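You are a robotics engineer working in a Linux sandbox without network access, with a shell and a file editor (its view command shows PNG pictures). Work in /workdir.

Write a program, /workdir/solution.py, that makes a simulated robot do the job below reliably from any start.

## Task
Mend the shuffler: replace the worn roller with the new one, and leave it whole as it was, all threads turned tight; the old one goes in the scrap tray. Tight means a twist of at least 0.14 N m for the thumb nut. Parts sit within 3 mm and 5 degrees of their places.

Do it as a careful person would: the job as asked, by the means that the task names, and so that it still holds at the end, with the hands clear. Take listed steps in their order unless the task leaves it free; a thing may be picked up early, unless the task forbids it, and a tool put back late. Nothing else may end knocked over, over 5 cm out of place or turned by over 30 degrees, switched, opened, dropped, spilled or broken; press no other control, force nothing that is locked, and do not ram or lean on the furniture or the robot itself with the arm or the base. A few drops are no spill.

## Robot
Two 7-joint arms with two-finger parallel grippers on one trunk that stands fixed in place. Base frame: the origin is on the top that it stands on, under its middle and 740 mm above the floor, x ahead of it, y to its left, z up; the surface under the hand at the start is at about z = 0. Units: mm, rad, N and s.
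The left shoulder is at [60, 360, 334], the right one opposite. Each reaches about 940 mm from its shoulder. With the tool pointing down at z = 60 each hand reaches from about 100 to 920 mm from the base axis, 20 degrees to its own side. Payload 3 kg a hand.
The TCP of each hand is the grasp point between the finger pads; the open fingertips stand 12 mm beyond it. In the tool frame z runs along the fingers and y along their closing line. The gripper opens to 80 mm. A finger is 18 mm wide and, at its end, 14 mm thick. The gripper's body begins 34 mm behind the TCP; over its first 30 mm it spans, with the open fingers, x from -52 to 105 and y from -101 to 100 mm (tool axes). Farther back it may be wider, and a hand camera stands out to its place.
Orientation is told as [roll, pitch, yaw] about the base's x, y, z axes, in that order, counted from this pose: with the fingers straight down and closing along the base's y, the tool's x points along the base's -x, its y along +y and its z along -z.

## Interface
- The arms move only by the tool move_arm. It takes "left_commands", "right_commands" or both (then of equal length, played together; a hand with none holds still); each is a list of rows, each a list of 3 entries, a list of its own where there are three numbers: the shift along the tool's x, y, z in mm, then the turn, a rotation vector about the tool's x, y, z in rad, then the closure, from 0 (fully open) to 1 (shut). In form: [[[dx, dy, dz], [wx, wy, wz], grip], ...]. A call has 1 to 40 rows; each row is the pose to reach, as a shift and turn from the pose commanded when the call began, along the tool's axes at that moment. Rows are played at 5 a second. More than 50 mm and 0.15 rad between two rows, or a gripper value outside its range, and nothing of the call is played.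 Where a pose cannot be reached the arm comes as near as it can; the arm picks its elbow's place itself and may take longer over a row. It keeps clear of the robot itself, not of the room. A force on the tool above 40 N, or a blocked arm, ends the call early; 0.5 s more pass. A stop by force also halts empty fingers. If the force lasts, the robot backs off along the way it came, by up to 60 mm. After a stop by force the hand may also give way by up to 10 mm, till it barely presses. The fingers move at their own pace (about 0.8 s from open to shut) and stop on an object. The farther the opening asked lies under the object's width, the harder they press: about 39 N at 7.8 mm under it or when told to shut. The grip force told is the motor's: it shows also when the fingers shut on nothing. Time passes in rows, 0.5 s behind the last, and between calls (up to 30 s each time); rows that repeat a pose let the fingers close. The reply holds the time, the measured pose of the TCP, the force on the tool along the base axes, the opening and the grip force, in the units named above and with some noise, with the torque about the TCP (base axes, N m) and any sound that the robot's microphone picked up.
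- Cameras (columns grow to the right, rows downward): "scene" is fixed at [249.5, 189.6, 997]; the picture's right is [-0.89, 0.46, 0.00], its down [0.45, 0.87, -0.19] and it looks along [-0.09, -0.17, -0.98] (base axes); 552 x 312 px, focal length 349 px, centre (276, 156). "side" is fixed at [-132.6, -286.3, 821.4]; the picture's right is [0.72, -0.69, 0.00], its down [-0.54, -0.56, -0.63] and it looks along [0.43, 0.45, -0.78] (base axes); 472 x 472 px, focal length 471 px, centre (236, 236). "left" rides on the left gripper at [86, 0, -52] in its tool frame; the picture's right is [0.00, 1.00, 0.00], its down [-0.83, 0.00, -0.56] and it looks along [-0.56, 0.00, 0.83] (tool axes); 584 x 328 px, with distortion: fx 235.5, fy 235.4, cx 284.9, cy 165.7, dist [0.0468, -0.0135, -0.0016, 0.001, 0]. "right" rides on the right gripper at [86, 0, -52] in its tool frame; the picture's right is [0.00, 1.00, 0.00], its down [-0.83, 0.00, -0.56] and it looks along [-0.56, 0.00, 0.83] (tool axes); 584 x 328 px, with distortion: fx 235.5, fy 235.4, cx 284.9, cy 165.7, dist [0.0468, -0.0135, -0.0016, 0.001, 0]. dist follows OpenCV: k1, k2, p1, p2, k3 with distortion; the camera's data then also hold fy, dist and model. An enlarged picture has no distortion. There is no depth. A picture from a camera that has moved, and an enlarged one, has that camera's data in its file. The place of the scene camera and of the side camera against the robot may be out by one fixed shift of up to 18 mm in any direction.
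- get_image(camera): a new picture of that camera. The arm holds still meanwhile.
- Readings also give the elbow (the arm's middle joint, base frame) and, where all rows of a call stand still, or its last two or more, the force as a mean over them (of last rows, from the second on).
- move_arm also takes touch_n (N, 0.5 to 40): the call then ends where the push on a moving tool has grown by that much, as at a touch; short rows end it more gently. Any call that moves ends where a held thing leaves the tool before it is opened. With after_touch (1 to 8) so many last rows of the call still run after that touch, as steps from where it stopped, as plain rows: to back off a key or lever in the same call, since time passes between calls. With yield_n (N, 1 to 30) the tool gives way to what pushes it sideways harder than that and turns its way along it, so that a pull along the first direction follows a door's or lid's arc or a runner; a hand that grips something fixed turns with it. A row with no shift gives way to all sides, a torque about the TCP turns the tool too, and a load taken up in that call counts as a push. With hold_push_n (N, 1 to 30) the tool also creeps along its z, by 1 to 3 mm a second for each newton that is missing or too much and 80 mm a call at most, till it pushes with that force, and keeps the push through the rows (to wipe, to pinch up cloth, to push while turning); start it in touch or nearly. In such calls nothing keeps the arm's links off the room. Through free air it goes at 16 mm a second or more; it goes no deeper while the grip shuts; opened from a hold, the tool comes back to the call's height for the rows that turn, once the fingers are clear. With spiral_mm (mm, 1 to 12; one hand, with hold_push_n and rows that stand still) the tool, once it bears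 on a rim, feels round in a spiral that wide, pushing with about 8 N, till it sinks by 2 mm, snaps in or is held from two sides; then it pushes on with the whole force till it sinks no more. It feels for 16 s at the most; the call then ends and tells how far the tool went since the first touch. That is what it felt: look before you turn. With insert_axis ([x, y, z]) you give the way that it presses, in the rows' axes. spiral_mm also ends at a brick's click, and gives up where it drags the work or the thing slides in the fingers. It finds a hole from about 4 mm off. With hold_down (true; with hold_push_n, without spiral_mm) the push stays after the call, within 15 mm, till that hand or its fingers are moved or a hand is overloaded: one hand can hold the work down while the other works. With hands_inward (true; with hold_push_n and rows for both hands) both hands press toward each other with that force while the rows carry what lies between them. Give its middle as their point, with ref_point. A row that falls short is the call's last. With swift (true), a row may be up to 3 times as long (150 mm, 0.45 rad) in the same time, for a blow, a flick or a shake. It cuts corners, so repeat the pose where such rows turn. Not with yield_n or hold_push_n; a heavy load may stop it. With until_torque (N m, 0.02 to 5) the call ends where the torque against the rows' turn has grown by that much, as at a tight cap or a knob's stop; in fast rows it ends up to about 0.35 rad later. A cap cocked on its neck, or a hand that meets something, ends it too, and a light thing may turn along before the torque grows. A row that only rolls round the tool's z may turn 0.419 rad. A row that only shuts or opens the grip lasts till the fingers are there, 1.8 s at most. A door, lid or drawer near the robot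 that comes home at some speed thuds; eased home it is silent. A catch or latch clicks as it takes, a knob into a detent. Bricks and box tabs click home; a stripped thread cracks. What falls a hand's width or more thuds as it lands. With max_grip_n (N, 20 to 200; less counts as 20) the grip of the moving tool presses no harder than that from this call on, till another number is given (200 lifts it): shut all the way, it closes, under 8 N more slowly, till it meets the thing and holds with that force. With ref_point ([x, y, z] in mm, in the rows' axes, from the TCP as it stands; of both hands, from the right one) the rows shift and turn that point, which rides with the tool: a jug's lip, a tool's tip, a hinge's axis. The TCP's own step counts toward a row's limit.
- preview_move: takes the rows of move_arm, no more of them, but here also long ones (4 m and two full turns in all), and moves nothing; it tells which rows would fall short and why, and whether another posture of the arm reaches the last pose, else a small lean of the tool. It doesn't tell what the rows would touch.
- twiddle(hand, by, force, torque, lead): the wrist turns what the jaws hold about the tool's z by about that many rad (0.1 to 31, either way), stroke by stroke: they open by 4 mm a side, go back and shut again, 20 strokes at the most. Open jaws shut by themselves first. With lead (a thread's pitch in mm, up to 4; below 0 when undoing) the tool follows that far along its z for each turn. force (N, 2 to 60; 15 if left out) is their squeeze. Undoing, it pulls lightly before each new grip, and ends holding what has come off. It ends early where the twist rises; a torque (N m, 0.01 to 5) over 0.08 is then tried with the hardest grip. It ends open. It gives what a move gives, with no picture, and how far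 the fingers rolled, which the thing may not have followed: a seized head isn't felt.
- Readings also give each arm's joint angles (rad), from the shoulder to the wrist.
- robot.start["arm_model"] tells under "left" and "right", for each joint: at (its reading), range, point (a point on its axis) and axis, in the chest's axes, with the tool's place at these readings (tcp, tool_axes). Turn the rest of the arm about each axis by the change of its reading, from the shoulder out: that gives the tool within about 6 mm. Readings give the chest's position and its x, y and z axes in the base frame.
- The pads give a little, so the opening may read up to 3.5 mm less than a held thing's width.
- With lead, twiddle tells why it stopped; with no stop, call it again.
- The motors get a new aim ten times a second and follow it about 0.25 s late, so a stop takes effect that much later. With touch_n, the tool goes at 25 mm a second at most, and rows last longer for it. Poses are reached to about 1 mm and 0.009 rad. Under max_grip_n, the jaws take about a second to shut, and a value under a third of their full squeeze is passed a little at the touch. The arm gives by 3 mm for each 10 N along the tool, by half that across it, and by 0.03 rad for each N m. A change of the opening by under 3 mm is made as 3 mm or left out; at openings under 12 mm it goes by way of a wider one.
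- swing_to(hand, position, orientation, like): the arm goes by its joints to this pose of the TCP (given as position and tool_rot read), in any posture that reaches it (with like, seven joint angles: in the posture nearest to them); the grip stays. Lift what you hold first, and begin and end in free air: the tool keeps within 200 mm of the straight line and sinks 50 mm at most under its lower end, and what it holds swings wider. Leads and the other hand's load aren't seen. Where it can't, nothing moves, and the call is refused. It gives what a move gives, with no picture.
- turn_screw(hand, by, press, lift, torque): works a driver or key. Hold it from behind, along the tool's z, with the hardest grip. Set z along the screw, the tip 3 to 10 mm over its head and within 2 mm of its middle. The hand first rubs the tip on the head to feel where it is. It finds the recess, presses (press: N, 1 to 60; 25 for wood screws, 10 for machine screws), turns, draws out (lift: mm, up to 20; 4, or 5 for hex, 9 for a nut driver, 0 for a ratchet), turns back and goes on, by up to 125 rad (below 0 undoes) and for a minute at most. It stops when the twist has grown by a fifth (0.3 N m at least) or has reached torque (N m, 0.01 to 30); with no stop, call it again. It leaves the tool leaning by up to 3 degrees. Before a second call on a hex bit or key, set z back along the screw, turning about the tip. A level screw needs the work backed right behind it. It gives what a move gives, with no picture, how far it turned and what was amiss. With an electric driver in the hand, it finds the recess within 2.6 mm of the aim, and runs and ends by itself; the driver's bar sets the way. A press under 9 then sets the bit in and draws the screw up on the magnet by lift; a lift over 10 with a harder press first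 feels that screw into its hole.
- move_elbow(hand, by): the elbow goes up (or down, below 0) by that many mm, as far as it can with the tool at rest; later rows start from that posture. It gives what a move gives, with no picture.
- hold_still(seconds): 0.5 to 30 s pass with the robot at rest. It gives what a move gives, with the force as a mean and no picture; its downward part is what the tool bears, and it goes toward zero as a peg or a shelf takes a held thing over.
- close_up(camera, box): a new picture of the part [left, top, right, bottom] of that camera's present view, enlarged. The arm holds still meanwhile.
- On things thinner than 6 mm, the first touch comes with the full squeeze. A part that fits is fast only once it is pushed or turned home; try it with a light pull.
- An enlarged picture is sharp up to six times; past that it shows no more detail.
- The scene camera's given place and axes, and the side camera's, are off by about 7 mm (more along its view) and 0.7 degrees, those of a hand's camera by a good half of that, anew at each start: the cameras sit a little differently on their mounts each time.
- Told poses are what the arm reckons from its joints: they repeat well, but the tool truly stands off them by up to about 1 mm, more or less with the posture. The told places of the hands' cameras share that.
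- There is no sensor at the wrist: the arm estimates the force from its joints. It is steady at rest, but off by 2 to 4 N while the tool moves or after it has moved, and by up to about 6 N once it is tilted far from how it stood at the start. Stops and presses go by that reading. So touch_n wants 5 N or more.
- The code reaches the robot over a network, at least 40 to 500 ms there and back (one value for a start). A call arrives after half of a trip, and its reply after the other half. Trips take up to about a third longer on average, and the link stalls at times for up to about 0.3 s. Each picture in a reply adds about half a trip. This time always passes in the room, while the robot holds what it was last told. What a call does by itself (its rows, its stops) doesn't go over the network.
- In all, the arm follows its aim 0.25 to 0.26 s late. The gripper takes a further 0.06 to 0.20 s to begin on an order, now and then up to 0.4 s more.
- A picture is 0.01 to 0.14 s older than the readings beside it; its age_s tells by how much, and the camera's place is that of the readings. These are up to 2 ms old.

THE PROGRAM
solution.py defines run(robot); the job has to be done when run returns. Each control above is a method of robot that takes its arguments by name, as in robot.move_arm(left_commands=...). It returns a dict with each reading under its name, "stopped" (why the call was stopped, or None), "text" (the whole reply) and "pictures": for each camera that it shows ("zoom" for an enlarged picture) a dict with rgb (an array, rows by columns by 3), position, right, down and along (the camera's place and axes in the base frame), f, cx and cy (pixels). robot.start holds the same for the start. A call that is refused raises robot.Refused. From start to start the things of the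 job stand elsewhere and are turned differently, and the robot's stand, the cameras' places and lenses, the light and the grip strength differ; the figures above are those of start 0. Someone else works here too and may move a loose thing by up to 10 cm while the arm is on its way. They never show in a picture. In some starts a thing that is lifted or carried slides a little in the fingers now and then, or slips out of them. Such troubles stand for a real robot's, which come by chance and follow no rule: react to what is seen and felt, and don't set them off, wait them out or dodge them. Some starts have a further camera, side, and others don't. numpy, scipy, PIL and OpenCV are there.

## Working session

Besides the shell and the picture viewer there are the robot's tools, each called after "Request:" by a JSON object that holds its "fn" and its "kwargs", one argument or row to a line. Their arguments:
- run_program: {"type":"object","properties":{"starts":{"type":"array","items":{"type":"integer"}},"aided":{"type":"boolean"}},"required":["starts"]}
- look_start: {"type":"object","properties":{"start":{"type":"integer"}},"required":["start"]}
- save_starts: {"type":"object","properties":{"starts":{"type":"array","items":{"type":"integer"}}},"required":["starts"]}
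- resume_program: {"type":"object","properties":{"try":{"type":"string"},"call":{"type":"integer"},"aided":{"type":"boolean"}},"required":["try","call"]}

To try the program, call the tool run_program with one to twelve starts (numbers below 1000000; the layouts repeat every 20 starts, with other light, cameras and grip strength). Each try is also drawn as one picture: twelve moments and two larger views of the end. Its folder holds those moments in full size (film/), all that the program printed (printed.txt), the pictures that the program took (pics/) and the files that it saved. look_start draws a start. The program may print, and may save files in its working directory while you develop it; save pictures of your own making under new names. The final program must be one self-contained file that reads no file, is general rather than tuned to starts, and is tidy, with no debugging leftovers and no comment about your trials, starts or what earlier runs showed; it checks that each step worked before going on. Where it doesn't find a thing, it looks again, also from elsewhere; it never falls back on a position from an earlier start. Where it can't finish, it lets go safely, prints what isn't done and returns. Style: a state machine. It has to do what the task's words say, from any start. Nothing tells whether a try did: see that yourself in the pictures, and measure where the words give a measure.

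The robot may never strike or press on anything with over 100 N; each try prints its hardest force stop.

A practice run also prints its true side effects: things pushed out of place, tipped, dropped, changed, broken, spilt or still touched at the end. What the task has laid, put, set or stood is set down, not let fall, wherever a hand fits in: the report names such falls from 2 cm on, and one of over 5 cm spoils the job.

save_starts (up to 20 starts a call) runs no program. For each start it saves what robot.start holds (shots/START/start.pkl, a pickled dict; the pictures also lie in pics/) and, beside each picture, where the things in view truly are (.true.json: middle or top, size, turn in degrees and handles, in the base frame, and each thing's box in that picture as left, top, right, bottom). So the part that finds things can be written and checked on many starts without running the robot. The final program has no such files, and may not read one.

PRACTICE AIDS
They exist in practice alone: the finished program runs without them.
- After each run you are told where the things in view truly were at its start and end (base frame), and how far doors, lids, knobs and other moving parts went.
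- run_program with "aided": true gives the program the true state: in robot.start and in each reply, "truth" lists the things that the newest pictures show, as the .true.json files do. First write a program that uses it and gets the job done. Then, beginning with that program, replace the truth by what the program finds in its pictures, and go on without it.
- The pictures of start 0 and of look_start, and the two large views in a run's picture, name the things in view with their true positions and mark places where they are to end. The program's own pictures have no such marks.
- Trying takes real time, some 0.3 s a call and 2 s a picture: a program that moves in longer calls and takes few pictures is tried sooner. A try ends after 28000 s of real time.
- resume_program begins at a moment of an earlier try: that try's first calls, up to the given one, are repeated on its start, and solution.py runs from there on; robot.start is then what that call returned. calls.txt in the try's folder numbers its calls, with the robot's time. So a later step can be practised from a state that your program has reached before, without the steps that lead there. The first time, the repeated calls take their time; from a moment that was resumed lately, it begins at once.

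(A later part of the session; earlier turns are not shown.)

Request:
{"fn": "run_program", "kwargs": {
  "starts": [1050,1051,1052,1053,1054,1055,1056,1057,1058,1059]
}}

```text
start 1050: the program ran to its end; ended at 1273 s after 429 calls; force stops 0; side effects: none; picture: runs/055_start1050/film.png
truly, at the start (base frame, mm): card shuffler middle [243.0, 47.0, 46.0], turned -72.0 degrees; card feeder middle [228.0, 91.0, 90.0], turned -72.0 degrees; feed roller middle [220.0, 115.0, 69.0], turned -72.0 degrees; new roller middle [358.0, 271.0, 19.0], turned -56.0 degrees; thumb nut middle [173.0, 74.0, 91.0], turned -72.0 degrees; thumb nut middle [283.0, 110.0, 91.0], turned -72.0 degrees; worn roller middle [236.0, 68.0, 69.0], turned -72.0 degrees; scrap tray top [255.0, -200.0, 4.0], turned -90.0 degrees; leaflet middle [542.0, -23.0, 133.0], turned -75.0 degrees; roller rest middle [358.0, 271.0, 11.0], turned -56.0 degrees; scrap tray middle [255.0, -200.0, 13.0], turned -90.0 degrees
truly, at the end (base frame, mm): card shuffler middle [241.0, 42.0, 46.0], turned -69.0 degrees; card feeder middle [225.0, 85.0, 90.0], turned -69.0 degrees; feed roller middle [215.0, 109.0, 69.0], turned -69.0 degrees; new roller middle [232.0, 63.0, 69.0], turned -69.0 degrees; thumb nut middle [170.0, 65.0, 91.0], turned 159.0 degrees; thumb nut middle [278.0, 107.0, 91.0], turned -152.0 degrees; worn roller middle [253.0, -184.0, 15.0], turned 131.0 degrees; scrap tray top [255.0, -200.0, 4.0], turned -90.0 degrees; leaflet middle [542.0, -23.0, 133.0], turned -75.0 degrees; scrap tray middle [255.0, -200.0, 13.0], turned -90.0 degrees
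The shuffler is mended.

start 1051: the program ran to its end; ended at 508 s after 274 calls; force stops 3, the hardest at 52 N; side effects: none; picture: runs/055_start1051/film.png
truly, at the start (base frame, mm): card shuffler middle [277.0, 42.0, 46.0], turned -26.0 degrees; card feeder middle [236.0, 62.0, 90.0], turned -26.0 degrees; feed roller middle [213.0, 73.0, 69.0], turned -26.0 degrees; new roller middle [273.0, 275.0, 19.0], turned -62.0 degrees; thumb nut middle [210.0, 11.0, 91.0], turned -26.0 degrees; thumb nut middle [260.0, 115.0, 91.0], turned -26.0 degrees; worn roller middle [258.0, 52.0, 69.0], turned -26.0 degrees; scrap tray top [305.0, -200.0, 4.0], turned -90.0 degrees; leaflet middle [607.0, 22.0, 133.0], turned -92.0 degrees; scrap tray middle [305.0, -200.0, 13.0], turned -90.0 degrees
truly, at the end (base frame, mm): card shuffler middle [330.0, -21.0, 46.0], turned 1.0 degrees; card feeder middle [284.0, -21.0, 90.0], turned 1.0 degrees; feed roller middle [258.0, -22.0, 69.0], turned 1.0 degrees; new roller middle [273.0, 275.0, 19.0], turned -62.0 degrees; thumb nut middle [283.0, -79.0, 94.0], turned -11.0 degrees; thumb nut middle [282.0, 37.0, 91.0], turned 1.0 degrees; worn roller middle [308.0, -21.0, 69.0], turned 1.0 degrees; scrap tray top [305.0, -200.0, 4.0], turned -90.0 degrees; scrap tray middle [305.0, -200.0, 13.0], turned -90.0 degrees; leaflet middle [607.0, 22.0, 133.0], turned -92.0 degrees
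While taking off the thumb nuts: the arm stopped on its way: stopped in row 2 (right hand): the force on the tool passed its limit at 52 N (the readings are from after the stop); the commanded pose is now the measured one.
While seeing how things stand: the arm stopped on its way: stopped in row 4 (right hand): the force on the tool passed its limit at 51 N (the readings are from after the stop); the commanded pose is now the measured one.
While seeing how things stand: the thumb nut slipped out of the fingers.
solution.py:1095: RuntimeWarning: invalid value encountered in divide
  scores = votes / np.maximum(voters, min(len(pictures), 1.6))
  r = _umath_linalg.det(a, signature=signature)
While seeing how things stand: SVD did not converge.
While seeing how things stand: SVD did not converge.
While seeing how things stand: SVD did not converge.
While seeing how things stand: SVD did not converge.
While seeing how things stand: SVD did not converge.
While seeing how things stand: SVD did not converge.
While seeing how things stand: SVD did not converge.
While seeing how things stand: SVD did not converge.
While seeing how things stand: SVD did not converge.
While seeing how things stand: SVD did not converge.
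While seeing how things stand: SVD did not converge.
While seeing how things stand: SVD did not converge.
While seeing how things stand: SVD did not converge.
While seeing how things stand: SVD did not converge.
Not done: taking off the thumb nuts; taking off the card feeder; putting the worn roller in the scrap tray; fitting the new roller; putting the card feeder back; screwing the thumb nuts tight; checking the work.

start 1052: the program ran to its end; ended at 2529 s after 558 calls; force stops 0; side effects: none; picture: runs/055_start1052/film.png
truly, at the start (base frame, mm): card shuffler middle [220.0, 149.0, 46.0], turned -18.0 degrees; card feeder middle [176.0, 163.0, 90.0], turned -18.0 degrees; feed roller middle [152.0, 171.0, 69.0], turned -18.0 degrees; new roller middle [344.0, 323.0, 19.0], turned -85.0 degrees; thumb nut middle [157.0, 108.0, 91.0], turned -18.0 degrees; thumb nut middle [193.0, 219.0, 91.0], turned -18.0 degrees; worn roller middle [199.0, 156.0, 69.0], turned -18.0 degrees; scrap tray top [305.0, -150.0, 4.0], turned -90.0 degrees; leaflet middle [558.0, 179.0, 133.0], turned -100.0 degrees; scrap tray middle [305.0, -150.0, 13.0], turned -90.0 degrees; roller rest middle [344.0, 324.0, 11.0], turned -85.0 degrees
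truly, at the end (base frame, mm): card shuffler middle [215.0, 146.0, 46.0], turned -12.0 degrees; card feeder middle [170.0, 157.0, 90.0], turned -13.0 degrees; feed roller middle [145.0, 162.0, 69.0], turned -12.0 degrees; new roller middle [193.0, 151.0, 69.0], turned -12.0 degrees; thumb nut middle [157.0, 100.0, 91.0], turned 80.0 degrees; thumb nut middle [182.0, 213.0, 91.0], turned -34.0 degrees; worn roller middle [305.0, -150.0, 15.0], turned -5.0 degrees; scrap tray top [305.0, -150.0, 4.0], turned -90.0 degrees; scrap tray middle [305.0, -150.0, 13.0], turned -90.0 degrees
While taking off the thumb nuts: the arm stopped on its way: the arm fell short.
While taking off the thumb nuts: a thumb nut does not come off.
The shuffler is mended.

start 1053: the program ran to its end; ended at 1455 s after 863 calls; force stops 0; side effects: none; picture: runs/055_start1053/film.png
truly, at the start (base frame, mm): card shuffler middle [322.0, 86.0, 46.0], turned -139.0 degrees; card feeder middle [357.0, 116.0, 90.0], turned -139.0 degrees; feed roller middle [376.0, 133.0, 69.0], turned -139.0 degrees; new roller middle [241.0, 268.0, 19.0], turned -109.0 degrees; thumb nut middle [319.0, 161.0, 91.0], turned -139.0 degrees; thumb nut middle [396.0, 74.0, 91.0], turned -139.0 degrees; worn roller middle [338.0, 100.0, 69.0], turned -139.0 degrees; scrap tray top [255.0, -200.0, 4.0], turned -90.0 degrees; leaflet middle [587.0, -69.0, 133.0], turned -84.0 degrees; roller rest middle [241.0, 269.0, 11.0], turned -109.0 degrees
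truly, at the end (base frame, mm): card shuffler middle [322.0, 86.0, 46.0], turned -139.0 degrees; card feeder middle [429.0, -430.0, 15.0], turned -113.0 degrees; feed roller middle [376.0, 133.0, 69.0], turned -139.0 degrees; new roller middle [339.0, 100.0, 69.0], turned -139.0 degrees; thumb nut middle [222.0, 180.0, 12.0], turned -39.0 degrees; thumb nut middle [419.0, -20.0, 12.0], turned 87.0 degrees; worn roller middle [253.0, -185.0, 15.0], turned 131.0 degrees; scrap tray top [255.0, -200.0, 4.0], turned -90.0 degrees; leaflet middle [587.0, -69.0, 133.0], turned -84.0 degrees; scrap tray middle [255.0, -200.0, 13.0], turned -90.0 degrees
While putting the card feeder back: the card feeder is not where it was.
While putting the card feeder back: the fingers did not get the card feeder.
While putting the card feeder back: the fingers did not get the card feeder.
While putting the card feeder back: the fingers did not get the card feeder.
While putting the card feeder back: the fingers did not get the card feeder.
While putting the card feeder back: the fingers did not get the card feeder.
While putting the card feeder back: the fingers did not get the card feeder.
While putting the card feeder back: the fingers did not get the card feeder.
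While putting the card feeder back: the fingers did not get the card feeder.
While putting the card feeder back: the fingers did not get the card feeder.
While putting the card feeder back: the fingers met something at the card feeder.
While putting the card feeder back: the fingers met something at the card feeder.
While putting the card feeder back: the fingers met something at the card feeder.
While putting the card feeder back: the fingers did not get the card feeder.
While putting the card feeder back: the fingers met something at the card feeder.
While putting the card feeder back: the fingers met something at the card feeder.
Not done: putting the card feeder back; screwing the thumb nuts tight; checking the work.

start 1054: the program ran to its end; ended at 1278 s after 436 calls; force stops 0; side effects: none; picture: runs/055_start1054/film.png
truly, at the start (base frame, mm): card shuffler middle [349.0, 133.0, 46.0], turned -109.0 degrees; card feeder middle [365.0, 176.0, 90.0], turned -109.0 degrees; feed roller middle [373.0, 200.0, 69.0], turned -109.0 degrees; new roller middle [375.0, 320.0, 19.0], turned -110.0 degrees; thumb nut middle [310.0, 196.0, 91.0], turned -109.0 degrees; thumb nut middle [420.0, 158.0, 91.0], turned -109.0 degrees; worn roller middle [356.0, 153.0, 69.0], turned -109.0 degrees; scrap tray top [305.0, -150.0, 4.0], turned -90.0 degrees; leaflet middle [602.0, 237.0, 133.0], turned -101.0 degrees; roller rest middle [375.0, 321.0, 11.0], turned -110.0 degrees; scrap tray middle [305.0, -150.0, 13.0], turned -90.0 degrees
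truly, at the end (base frame, mm): card shuffler middle [347.0, 129.0, 46.0], turned -110.0 degrees; card feeder middle [363.0, 171.0, 90.0], turned -110.0 degrees; feed roller middle [371.0, 196.0, 69.0], turned -110.0 degrees; new roller middle [354.0, 150.0, 69.0], turned -110.0 degrees; thumb nut middle [308.0, 192.0, 91.0], turned -107.0 degrees; thumb nut middle [417.0, 153.0, 91.0], turned 132.0 degrees; worn roller middle [305.0, -149.0, 15.0], turned -116.0 degrees; scrap tray top [305.0, -150.0, 4.0], turned -90.0 degrees; scrap tray middle [305.0, -150.0, 13.0], turned -90.0 degrees
The shuffler is mended.

start 1055: the program ran to its end; ended at 1490 s after 590 calls; force stops 0; side effects: none; picture: runs/055_start1055/film.png
truly, at the start (base frame, mm): card shuffler middle [328.0, 75.0, 46.0], turned -73.0 degrees; card feeder middle [314.0, 119.0, 90.0], turned -73.0 degrees; feed roller middle [307.0, 143.0, 69.0], turned -73.0 degrees; new roller middle [193.0, 294.0, 19.0], turned -92.0 degrees; thumb nut middle [259.0, 103.0, 91.0], turned -73.0 degrees; thumb nut middle [370.0, 137.0, 91.0], turned -73.0 degrees; worn roller middle [321.0, 96.0, 69.0], turned -73.0 degrees; scrap tray top [305.0, -150.0, 4.0], turned -90.0 degrees; leaflet middle [586.0, 136.0, 133.0], turned -97.0 degrees; scrap tray middle [305.0, -150.0, 13.0], turned -90.0 degrees
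truly, at the end (base frame, mm): card shuffler middle [325.0, 72.0, 46.0], turned -71.0 degrees; card feeder middle [311.0, 116.0, 90.0], turned -72.0 degrees; feed roller middle [302.0, 140.0, 69.0], turned -71.0 degrees; new roller middle [318.0, 93.0, 69.0], turned -72.0 degrees; thumb nut middle [255.0, 98.0, 91.0], turned -112.0 degrees; thumb nut middle [365.0, 135.0, 91.0], turned -9.0 degrees; worn roller middle [305.0, -150.0, 15.0], turned -72.0 degrees; scrap tray top [305.0, -150.0, 4.0], turned -90.0 degrees; scrap tray middle [305.0, -150.0, 13.0], turned -90.0 degrees; leaflet middle [586.0, 136.0, 133.0], turned -97.0 degrees
While taking off the thumb nuts: the thumb nut slipped out of the fingers.
While taking off the thumb nuts: the thumb nut slipped out of the fingers.
The shuffler is mended.

start 1056: the program ran to its end; ended at 1263 s after 548 calls; force stops 0; side effects: none; picture: runs/055_start1056/film.png
truly, at the start (base frame, mm): card shuffler middle [402.0, 170.0, 46.0], turned -117.0 degrees; card feeder middle [423.0, 211.0, 90.0], turned -117.0 degrees; feed roller middle [435.0, 234.0, 69.0], turned -117.0 degrees; new roller middle [171.0, 269.0, 19.0], turned -67.0 degrees; thumb nut middle [372.0, 238.0, 91.0], turned -117.0 degrees; thumb nut middle [475.0, 186.0, 91.0], turned -117.0 degrees; worn roller middle [412.0, 189.0, 69.0], turned -117.0 degrees; scrap tray top [305.0, -100.0, 4.0], turned -90.0 degrees; leaflet middle [645.0, 264.0, 133.0], turned -91.0 degrees; scrap tray middle [305.0, -100.0, 13.0], turned -90.0 degrees
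truly, at the end (base frame, mm): card shuffler middle [401.0, 170.0, 46.0], turned -116.0 degrees; card feeder middle [423.0, 210.0, 90.0], turned -117.0 degrees; feed roller middle [433.0, 234.0, 69.0], turned -116.0 degrees; new roller middle [411.0, 189.0, 69.0], turned -117.0 degrees; thumb nut middle [370.0, 237.0, 91.0], turned -21.0 degrees; thumb nut middle [474.0, 186.0, 91.0], turned -48.0 degrees; worn roller middle [305.0, -99.0, 15.0], turned -110.0 degrees; scrap tray top [305.0, -100.0, 4.0], turned -90.0 degrees; scrap tray middle [305.0, -100.0, 13.0], turned -90.0 degrees
The shuffler is mended.

start 1057: the program ran to its end; ended at 1335 s after 439 calls; force stops 0; side effects: none; picture: runs/055_start1057/film.png
truly, at the start (base frame, mm): card shuffler middle [286.0, 81.0, 46.0], turned -82.0 degrees; card feeder middle [279.0, 127.0, 90.0], turned -82.0 degrees; feed roller middle [276.0, 152.0, 69.0], turned -82.0 degrees; new roller middle [232.0, 259.0, 19.0], turned -125.0 degrees; thumb nut middle [222.0, 120.0, 91.0], turned -82.0 degrees; thumb nut middle [337.0, 136.0, 91.0], turned -82.0 degrees; worn roller middle [283.0, 103.0, 69.0], turned -82.0 degrees; scrap tray top [205.0, -200.0, 4.0], turned -90.0 degrees; leaflet middle [545.0, -39.0, 133.0], turned -93.0 degrees
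truly, at the end (base frame, mm): card shuffler middle [283.0, 78.0, 46.0], turned -81.0 degrees; card feeder middle [276.0, 123.0, 90.0], turned -81.0 degrees; feed roller middle [271.0, 148.0, 69.0], turned -81.0 degrees; new roller middle [278.0, 99.0, 69.0], turned -81.0 degrees; thumb nut middle [218.0, 115.0, 91.0], turned -50.0 degrees; thumb nut middle [332.0, 134.0, 91.0], turned -155.0 degrees; worn roller middle [201.0, -185.0, 15.0], turned 139.0 degrees; scrap tray top [205.0, -200.0, 4.0], turned -90.0 degrees; leaflet middle [545.0, -39.0, 133.0], turned -93.0 degrees; scrap tray middle [205.0, -200.0, 13.0], turned -90.0 degrees
The shuffler is mended.

start 1058: the program ran to its end; ended at 1464 s after 551 calls; force stops 0; side effects: none; picture: runs/055_start1058/film.png
truly, at the start (base frame, mm): card shuffler middle [308.0, 166.0, 46.0], turned -118.0 degrees; card feeder middle [330.0, 207.0, 90.0], turned -118.0 degrees; feed roller middle [342.0, 229.0, 69.0], turned -118.0 degrees; new roller middle [194.0, 418.0, 19.0], turned -118.0 degrees; thumb nut middle [279.0, 235.0, 91.0], turned -118.0 degrees; thumb nut middle [381.0, 180.0, 91.0], turned -118.0 degrees; worn roller middle [318.0, 185.0, 69.0], turned -118.0 degrees; scrap tray top [305.0, -50.0, 4.0], turned -90.0 degrees; leaflet middle [585.0, 95.0, 133.0], turned -105.0 degrees; scrap tray middle [305.0, -50.0, 13.0], turned -90.0 degrees; roller rest middle [194.0, 418.0, 11.0], turned -118.0 degrees
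truly, at the end (base frame, mm): card shuffler middle [307.0, 165.0, 46.0], turned -118.0 degrees; card feeder middle [330.0, 206.0, 90.0], turned -118.0 degrees; feed roller middle [341.0, 228.0, 69.0], turned -118.0 degrees; new roller middle [317.0, 185.0, 69.0], turned -118.0 degrees; thumb nut middle [278.0, 234.0, 91.0], turned -54.0 degrees; thumb nut middle [380.0, 180.0, 91.0], turned -111.0 degrees; worn roller middle [306.0, -49.0, 15.0], turned -128.0 degrees; scrap tray top [305.0, -49.0, 4.0], turned -90.0 degrees; scrap tray middle [305.0, -49.0, 13.0], turned -90.0 degrees; leaflet middle [585.0, 95.0, 133.0], turned -105.0 degrees
The shuffler is mended.

start 1059: the program ran to its end; ended at 1388 s after 441 calls; force stops 0; side effects: none; picture: runs/055_start1059/film.png
truly, at the start (base frame, mm): card shuffler middle [348.0, 36.0, 46.0], turned -118.0 degrees; card feeder middle [370.0, 76.0, 90.0], turned -118.0 degrees; feed roller middle [382.0, 99.0, 69.0], turned -118.0 degrees; new roller middle [324.0, 254.0, 19.0], turned -67.0 degrees; thumb nut middle [319.0, 104.0, 91.0], turned -118.0 degrees; thumb nut middle [421.0, 50.0, 91.0], turned -118.0 degrees; worn roller middle [358.0, 55.0, 69.0], turned -118.0 degrees; scrap tray top [255.0, -200.0, 4.0], turned -90.0 degrees; leaflet middle [576.0, 68.0, 133.0], turned -90.0 degrees; roller rest middle [324.0, 255.0, 11.0], turned -67.0 degrees; scrap tray middle [255.0, -200.0, 13.0], turned -90.0 degrees
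truly, at the end (base frame, mm): card shuffler middle [345.0, 34.0, 46.0], turned -117.0 degrees; card feeder middle [367.0, 75.0, 90.0], turned -117.0 degrees; feed roller middle [377.0, 98.0, 69.0], turned -117.0 degrees; new roller middle [355.0, 54.0, 69.0], turned -117.0 degrees; thumb nut middle [315.0, 102.0, 91.0], turned -17.0 degrees; thumb nut middle [418.0, 49.0, 91.0], turned -85.0 degrees; worn roller middle [252.0, -185.0, 15.0], turned 131.0 degrees; scrap tray top [255.0, -200.0, 4.0], turned -90.0 degrees; leaflet middle [576.0, 68.0, 133.0], turned -90.0 degrees; scrap tray middle [255.0, -200.0, 13.0], turned -90.0 degrees
The shuffler is mended.
```

```bash
cd /workdir; ls; wc -l src/*.py; ls runs | tail -15
```

```text
base.py
cases.pkl
ctx.sh
dev.py
e1.py
e2.py
e3.py
e4.py
e5.py
ed.py
ev.sh
ex1.py
ex10.py
ex2.py
ex3.py
ex4.py
ex5.py
ex6.py
ex7.py
ex8.py
ex9.py
final.py
final_044.py
final_053.py
ims.py
lg.sh
mk.sh
mont.py
old
ortho.py
pics
runs
shots
solution.py
src
start0
t1.py
t10.py
t11.py
t12.py
t13.py
t14.py
t15.py
t16.py
t17.py
t18.py
t19.py
t2.py
t20.py
t21.py
t22.py
t23.py
t3.py
t30.py
t31.py
t32.py
t33.py
t34.py
t35.py
t36.py
t37.py
t38.py
t39.py
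t4.py
t40.py
t41.py
t42.py
t43.py
t44.py
t5.py
t50.py
t51.py
t52.py
t53.py
t54.py
t55.py
t6.py
t7.py
t8.py
t9.py
tab.py
tl.py
tl2.py
v
x1.py
x2.py
x3.py
x4.py
x_stuck.py
  283 src/a_model.py
  298 src/b_vision.py
  145 src/c_arm.py
  459 src/d_world.py
  267 src/e_hands.py
  435 src/f_job.py
 1887 total
054_start1045
054_start1046
054_start1047
054_start1048
054_start1049
055_start1050
055_start1051
055_start1052
055_start1053
055_start1054
055_start1055
055_start1056
055_start1057
055_start1058
055_start1059
```

```bash
cd /workdir; cat src/a_model.py src/c_arm.py
```

```text
"""Mend the card shuffler: swap its worn roller for the new one.

The right arm does the work. Every part is found by colour and then measured by fitting the
edges of a simple solid model to pictures of the hand camera. Units: mm, rad, N.
"""
import collections
import contextlib
import copy
import enum
import functools
import itertools

import cv2
import numpy as np
from scipy.ndimage import maximum_filter1d
from scipy.spatial import KDTree
from scipy.spatial.transform import Rotation

X, Y, Z = np.eye(3)
SIDES = (-1, 1)
TWELFTHS = np.arange(12) * np.pi / 6
HEADINGS = np.c_[np.cos(TWELFTHS), np.sin(TWELFTHS), 0 * TWELFTHS]


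# ---------------------------------------------------------------- poses (4 x 4 matrices)

def pose(place=(0, 0, 0), turn=(0, 0, 0)):
    T = np.eye(4)
    T[:3, :3] = Rotation.from_rotvec(np.array(turn, float)).as_matrix()
    T[:3, 3] = place
    return T


def upright(x, y, z=0.0, yaw=0.0):
    return pose((x, y, z), yaw * Z)


def inverse(T):
    inv = np.eye(4)
    inv[:3, :3] = T[:3, :3].T
    inv[:3, 3] = -T[:3, :3].T @ T[:3, 3]
    return inv


def apply(T, points):
    return np.asarray(points, float) @ T[:3, :3].T + T[:3, 3]


def shifted(T, by):
    return pose(by) @ T


def twist_of(T):
    return np.r_[T[:3, 3], Rotation.from_matrix(T[:3, :3]).as_rotvec()]


def yaw_of(T):
    return np.arctan2(T[1, 0], T[0, 0])


def levelled(T, axis):
    """The pose turned round this axis of its own until its x is level and its z, if that can turn, is up."""
    return T @ pose(turn=np.arctan2(T[2, 0], T[2, :3] @ np.cross(X, axis)) * axis)


def wrap(angle):
    return (angle + np.pi) % (2 * np.pi) - np.pi


def length(v):
    return np.linalg.norm(v, axis=-1)


def unit(v):
    return v / np.maximum(length(v), 1e-9)[..., None]


# ---------------------------------------------------------------- solids

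class Box:
    """A box along its part's axes, or along those of a frame within the part."""

    def __init__(self, colour, x, y, z, frame=np.eye(4), fillet=0.0):
        span = np.sort(np.array([x, y, z], float))
        self.colour, self.fillet = colour, fillet
        self.half = (span[:, 1] - span[:, 0]) / 2
        self.frame = frame @ pose(span.mean(axis=1))

    def slab(self, eye, rays, axis):
        along = np.where(np.abs(rays[:, axis]) < 1e-9, 1e-9, rays[:, axis])
        middle, half = -eye[axis] / along, self.half[axis] / np.abs(along)
        return middle - half, middle + half

    def hit(self, eye, rays):
        near, far = zip(*(self.slab(eye, rays, axis) for axis in range(3)))
        near, far = np.max(near, axis=0), np.min(far, axis=0)
        return np.where((near <= far) & (near > 0), near, np.inf)

    def distance(self, points):
        out = np.abs(points) - self.half
        return length(np.maximum(out, 0)) + np.minimum(out.max(axis=-1), 0)

    def inset(self, normals):
        """How far the rounded edges fall short of sharp ones in these directions."""
        return self.fillet * (np.abs(normals).sum(axis=1) - 1)

    def lines(self, eye):
        for axis, sign in itertools.product(range(3), itertools.product((-1, 1), repeat=2)):
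            corner = self.half * np.insert(sign, axis, 0)
            yield corner, np.eye(3)[axis], self.half[axis]

    def outline(self, eye, step):
        """Points on the edges, and the edges' directions there."""
        points, tangents = [], []
        for middle, along, half in self.lines(eye):
            count = int(2 * half / step) + 1
            points.append(middle + np.outer((np.arange(count) + 0.5) / count * 2 - 1, along * half))
            tangents.append(np.tile(along, (count, 1)))
        return np.vstack(points), np.vstack(tangents)


class Cylinder(Box):
    """A cylinder along z, or along the z of a frame within the part."""

    def __init__(self, colour, radius, z, frame=np.eye(4), fillet=0.0):
        super().__init__(colour, (-radius, radius), (-radius, radius), z, frame, fillet)
        self.radius = radius

    def hit(self, eye, rays):
        square = np.maximum((rays[:, :2] ** 2).sum(axis=1), 1e-12)
        middle = -(rays[:, :2] @ eye[:2]) / square
        inside = middle ** 2 - (eye[:2] @ eye[:2] - self.radius ** 2) / square
        half = np.sqrt(np.maximum(inside, 0))
        near, far = self.slab(eye, rays, 2)
        near, far = np.maximum(near, middle - half), np.minimum(far, middle + half)
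        return np.where((inside > 0) & (near <= far) & (near > 0), near, np.inf)

    def distance(self, points):
        out = np.stack([length(points[..., :2]) - self.radius, np.abs(points[..., 2]) - self.half[2]], -1)
        return length(np.maximum(out, 0)) + np.minimum(out.max(axis=-1), 0)

    def inset(self, normals):
        return self.fillet * (length(normals[:, :2]) + np.abs(normals[:, 2]) - 1)

    def lines(self, eye):
        spread = np.arccos(self.radius / max(length(eye[:2]), self.radius))
        for angle in np.arctan2(eye[1], eye[0]) + np.array([-spread, spread]):
            yield self.radius * np.array([np.cos(angle), np.sin(angle), 0]), Z, self.half[2]

    def outline(self, eye, step):
        points, tangents = super().outline(eye, step)
        angles = np.linspace(0, 2 * np.pi, max(8, int(2 * np.pi * self.radius / step)), endpoint=False)
        ring = np.c_[np.cos(angles), np.sin(angles), 0 * angles]
        rims = [self.radius * ring + end * self.half[2] * Z for end in (-1, 1)]
        return np.vstack([points] + rims), np.vstack([tangents] + 2 * [np.cross(Z, ring)])


def cast(parts, eye, rays):
    """For rays from the eye: the depth of the first hit among (solids, pose) parts, and the solid hit."""
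    depth, hits = np.full(len(rays), np.inf), np.full(len(rays), None)
    for solids, T in parts:
        for solid in solids:
            inv = inverse(T @ solid.frame)
            reach = solid.hit(apply(inv, eye), rays @ inv[:3, :3].T)
            hits[reach < depth] = solid
            depth = np.minimum(depth, reach)
    return depth, hits


def heights(parts, points):
    """How high the parts, or else the table, reach at these points."""
    eye = 1e6 * Z
    return eye[2] * (1 - np.minimum(cast(parts, eye, points * (1, 1, 0) - eye)[0], 1))


def colours_of(hits):
    return np.array([solid.colour if solid else "table" for solid in hits])


def placed(solids, T, colour=None):
    """Copies of the solids at this pose, in another colour if one is given."""
    copies = [copy.copy(solid) for solid in solids]
    for solid in copies:
        solid.frame, solid.colour = T @ solid.frame, colour or solid.colour
    return copies


def grown(solids, by):
    """Boxes round the solids, larger by this much on every side."""
    return [Box("plain", *np.outer(solid.half + by, SIDES), solid.frame) for solid in solids]


def edge_points(solids, step):
    return np.vstack([apply(solid.frame, solid.outline(1e3 * X, step)[0]) for solid in solids])


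def top_view(solids, step, border=0.0):
    """A grid of the points that show from above, with their colours."""
    corners = edge_points(solids, 10)
    low, high = corners.min(axis=0) - border, corners.max(axis=0) + border
    axes = [(low[k] + high[k]) / 2 + step * np.arange(-n, n + 1)
            for k, n in enumerate(((high - low)[:2] / step / 2).astype(int))]
    grid = np.array([(x, y, 0.0) for x in axes[0] for y in axes[1]])
    eye = (low + high) / 2 + 1e5 * Z
    depth, hits = cast([(solids, np.eye(4))], eye, grid - eye)
    return eye + (grid - eye) * np.minimum(depth, 1)[:, None], colours_of(hits)


def gap(solids, points):
    """The least distance of the points from the solids."""
    return min(solid.distance(apply(inverse(solid.frame), points)).min(initial=1e3) for solid in solids)


# ---------------------------------------------------------------- the parts

STUD_Y, STUD_TOP, SEAT_Z, PLATE = 58.0, 90.5, 75.0, 4.0
SLOT_X, SLOT_Z, REST_Z = 24.5, 68.6, 19.0
ROLLER_RADIUS, AXLE_HALF = 11.0, 34.0
NUT_HEAD, NUT_HEIGHT = 18.1, 23.8
WALL_X, WALL_TOP = -53.1, 29.4
TRAY_FLOOR = 4.0
ALONG_Y = pose(turn=np.pi / 2 * X)

# The shuffler's origin is on the table, midway between the studs; its x points to the card bin.
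# Solids of the colour "plain" hide what is behind them and are kept clear of, but are not measured.
SHUFFLER = [
    Box("black", (-62.7, 66.7), (-67.6, 67.6), (0, 55), fillet=4.3),
    Box("steel", (-53.1, 54.9), (-22.05, 22.05), (54, 55.1)),
    Box("plain", (66.7, 153), (-66.5, 66.5), (0, 15.5)),
    Box("green", (66.7, 148.7), (-59.9, 59.9), (15.5, 16.5)),
    Box("plain", (148.7, 153), (-57.5, 66.5), (15, 70)),
    Box("plain", (66.7, 148.7), (61.5, 66.5), (15, 70)),
] + [Cylinder("black", 7.2, (55, SEAT_Z), pose(side * STUD_Y * Y), 0.7) for side in SIDES] + [
    Box("plain", (slot * SLOT_X - 8, slot * SLOT_X + 8), (side * 24, side * 37), (55, 75))
    for slot in SIDES for side in SIDES]

STUD = [Cylinder("steel", 3.05, (SEAT_Z - STUD_TOP, 0), fillet=1.0)]

FEEDER = [Box("red", x, (-22.7, 22.7), (0, PLATE), fillet=0.4) for x in ((-58.9, -36.3), (-13.5, 13.5), (36.3, 61))] + [
    Box("red", (WALL_X - 5.8, WALL_X + 5.8), (-29.8, 29.8), (2, WALL_TOP), fillet=1.8),
] + [solid for side in SIDES for solid in (
    Box("red", (-58.9, 61), (side * 22.7, side * 41), (0, PLATE), fillet=0.4),
    Box("red", (-11.95, 11.95), (side * 41, side * 67.7), (0, PLATE), fillet=0.4),
    Box("red", (-51, 61), (side * 33, side * 36.9), (2, 11.4), fillet=0.7))]

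NUT = [Cylinder("brass", 11.7, (12.4, NUT_HEIGHT), fillet=0.4), Cylinder("brass", 7.3, (0, 12.4))]
# On the feeder a nut's flanks mirror the red plate, so only its top is measured there.
SEATED_NUT = [Cylinder("brass", 11.55, (NUT_HEIGHT - 0.5, NUT_HEIGHT - 0.3)),
              Cylinder("plain", 11.4, (12.4, NUT_HEIGHT - 0.5)), Cylinder("plain", 7.3, (0, 12.4))]

ROLLER = [Cylinder("orange", ROLLER_RADIUS, (-19.85, 19.85), ALONG_Y, 0.5),
          Cylinder("plain", 7, (-22, 22), ALONG_Y), Cylinder("plain", 3, (-AXLE_HALF, AXLE_HALF), ALONG_Y)]
WORN_ROLLER = placed(ROLLER[:1], np.eye(4), "drab") + placed(ROLLER[1:], np.eye(4), "steel")
ANY_ROLLER = placed(ROLLER, np.eye(4), "plain")

REST = [Box("plain", (-25, 25), (-40, 40), (0, 4))] + [
    Box("plain", (side * 4, side * 11.5), (end * 24.5, end * 32.3), (4, 21)) for side in SIDES for end in SIDES]

TRAY = [Box("blue", (-61, 61), (-46, 46), (0, TRAY_FLOOR))] + [solid for side in SIDES for solid in (
    Box("blue", (-61, 61), (side * 46, side * 48.5), (0, 24.5)),
    Box("blue", (side * 61, side * 63.5), (-46, 46), (0, 24.5)))]

LEAFLET = [Box("cream", (-210, 210), (0, 3), (0, 307), pose(-96 * Y, -0.52 * X)),
           Box("plain", (-205, 205), (-60, 96), (0, 50))]

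# The left arm's base and the foot of the camera mast; the robot itself has the last word on them.
LEFT_BASE = np.array([60.0, 360.0])
STAND = [Cylinder("plain", 79, (0, 400), upright(*LEFT_BASE)), Box("plain", (-60, 62), (-30, 30), (0, 95))]
# The hand keeps short of the wall behind the table, and of the furniture beside it.
FAR_X, RIGHT_Y = 660, -620

HAND = [Box("plain", (-28, 28), (-102, 102), (-100, -34)),
        Box("plain", (-54, 0), (-40, 40), (-100, -42)),
        Box("plain", (28, 108), (-20, 20), (-100, -36)),
        Cylinder("plain", 50, (-170, -100)),
        Cylinder("plain", 70, (-270, -170))]


def fingers(width):
    """The two fingers at this opening, in the tool frame."""
    return [solid for side in SIDES for solid in (
        Box("plain", (-9, 9), (side * width / 2, side * (width / 2 + 14)), (-8, 11.5)),
        Box("plain", (-11, 11), (side * (width / 2 + 4), side * (width / 2 + 26)), (-34, -8)))]


# ---------------------------------------------------------------- the arm

# A stance is the tool's [x, y, z, roll, pitch, yaw] as the robot tells it, with the yaw unwrapped.
TOOL_DOWN = pose(turn=np.pi * Y)
OPENING = 80.0
YAW_RANGE = (-1.95, 3.5)
FOLDED, STRETCHED = 218.0, 700.0
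ROLLED_OVER = 2.2


class Retry(Exception):
    """A step did not work out; the state is entered again."""


class NoWay(Retry):
    """None of the poses in question can be reached."""


def tool_at(stance):
    return pose(stance[:3], Rotation.from_euler("xyz", stance[3:]).as_rotvec()) @ TOOL_DOWN


def stance_of(tool, yaw):
    """The stance of this tool pose whose yaw is nearest to the given one."""
    stance = np.r_[tool[:3, 3], Rotation.from_matrix((tool @ TOOL_DOWN)[:3, :3]).as_euler("xyz")]
    stance[5] = yaw + wrap(stance[5] - yaw)
    return stance


def raised(stance, by):
    return stance + np.r_[0, 0, by, 0, 0, 0]


def backed(stance, by):
    return stance - np.r_[by * tool_at(stance)[:3, 2], 0, 0, 0]


def between(stances, step, turn, sink=np.inf):
    """Stances along straight lines through the given ones, without the first, in steps no larger than these."""
    out = []
    for a, b in zip(stances, stances[1:]):
        count = int(max(length((b - a)[:3]) / step, np.abs((b - a)[3:]).sum() / turn, (a - b)[2] / sink)) + 1
        out += [a + (b - a) * k / count for k in range(1, count + 1)]
    return out


class Arm:
    """One arm and its last readings. Moves are made from where the tool was last measured."""

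    def __init__(self, robot, side):
        self.robot, self.side, self.reply = robot, side, robot.start
        self.shoulder = np.array(robot.start["arm_model"][side]["point"][1]) + robot.start["chest position"]
        self.closure = 0.0

    def read(self, name):
        return np.array(self.reply[f"{self.side}_{name}"], float)

    @property
    def width(self):
        return float(self.read("grip_width"))

    @property
    def stance(self):
        stance = np.r_[self.read("position"), self.read("tool_rot")]
        roll, bend, turn = self.read("joint angles")[4:]
        yaw = self.bearing(stance) - roll * np.cos(bend) - turn
        stance[5] = yaw + wrap(stance[5] - yaw)
        return stance

    @property
    def place(self):
        return tool_at(self.stance)

    def bearing(self, point):
        return np.arctan2(point[1] - self.shoulder[1], point[0] - self.shoulder[0])

    def span(self, stance):
        """The distance from the shoulder to the wrist."""
        along = tool_at(stance)[:3, 2]
        inward = self.shoulder - (stance[:3] - 207 * along)
        return length(inward - 88 * unit(inward - along * (inward @ along)))

    def stance_for(self, tool):
        """The stance of this tool pose, or None where the wrist can't turn so far or the arm folds too tightly."""
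        middle = self.bearing(tool[:3, 3]) + np.mean(YAW_RANGE)
        stance = stance_of(tool, middle)
        turns = tool[2, 2] < -0.3 and abs(stance[5] - middle) < np.ptp(YAW_RANGE) / 2
        return stance if turns and FOLDED + 12 < self.span(stance) < STRETCHED else None

    def call(self, name, **arguments):
        self.reply = getattr(self.robot, name)(**arguments)
        return self.reply["stopped"]

    def rows(self, stances):
        here, rows, last = inverse(self.place), [], np.zeros(3)
        for stance in stances:
            shift, turn = np.split(twist_of(here @ tool_at(stance)), 2)
            last = min(turn, turn - 2 * np.pi * unit(turn), key=lambda other: length(other - last))
            rows.append([shift.tolist(), last.tolist(), self.closure])
        return rows

    def play(self, rows, **options):
        return self.call("move_arm", **{f"{self.side}_commands": rows}, **options)

    def reaches(self, stances):
        stances = between([self.stance] + list(stances), 250, 0.8)
        rows = self.rows(stances[::-(len(stances) // 41 + 1)][::-1])
        return "fall short" not in self.robot.preview_move(**{f"{self.side}_commands": rows})["text"]

    def move(self, stances, step=45.0, rest=1, **options):
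        """Go through the stances, slowly where the way leads down. Tells why the arm stopped early, or None."""
        todo = between([self.stance] + list(stances), step, 0.14, 15.0)
        todo += todo[-1:] * rest
        while todo:
            batch = list(itertools.takewhile(lambda stance: abs(stance[5] - todo[0][5]) < 2.7, todo[:40]))
            stopped = self.play(self.rows(batch), **options)
            if stopped or length((self.stance - batch[-1])[:3]) > 12:
                return stopped or "the arm fell short"
            todo = todo[len(batch):]
        return None

    def open_to(self, width):
        self.closure = float(np.clip(1 - width / OPENING, 0, 1))
        return self.play([[[0, 0, 0], [0, 0, 0], self.closure]] * 2)

    def straighten(self):
        """Bring the elbow back up where it has sagged to one side. Where the forearm has rolled over, turn
        the whole arm up about its shoulder, and swing it into its usual posture there."""
        here = self.stance
        ahead = unit((backed(here, 207)[:3] - self.shoulder) * (1, 1, 0))
        if abs(self.read("joint angles")[4]) > ROLLED_OVER:
            arc = [pose(self.shoulder, angle * np.cross(ahead, Z)) @ pose(-self.shoulder) @ self.place
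                   for angle in np.linspace(0, max(330 - here[2], 0) / 450, 5)]
            if self.move([stance_of(tool, here[5]) for tool in arc], step=15.0, touch_n=15):
                raise Retry("the arm can't get free")
            bearing = float(self.bearing(here))
            self.call("swing_to", hand=self.side, position=[*(self.shoulder + 400 * ahead)[:2].tolist(), 400],
                      orientation=[0, 0, float(wrap(bearing + 0.8))], like=[bearing, -0.3, 0, 2.3, 0, 1.1, -0.8])
        elif abs(np.cross(Z, ahead) @ (self.read("elbow") - self.shoulder)) > 90:
            self.call("move_elbow", hand=self.side, by=300)

    def settle(self):
        return self.call("hold_still", seconds=0.5)
```

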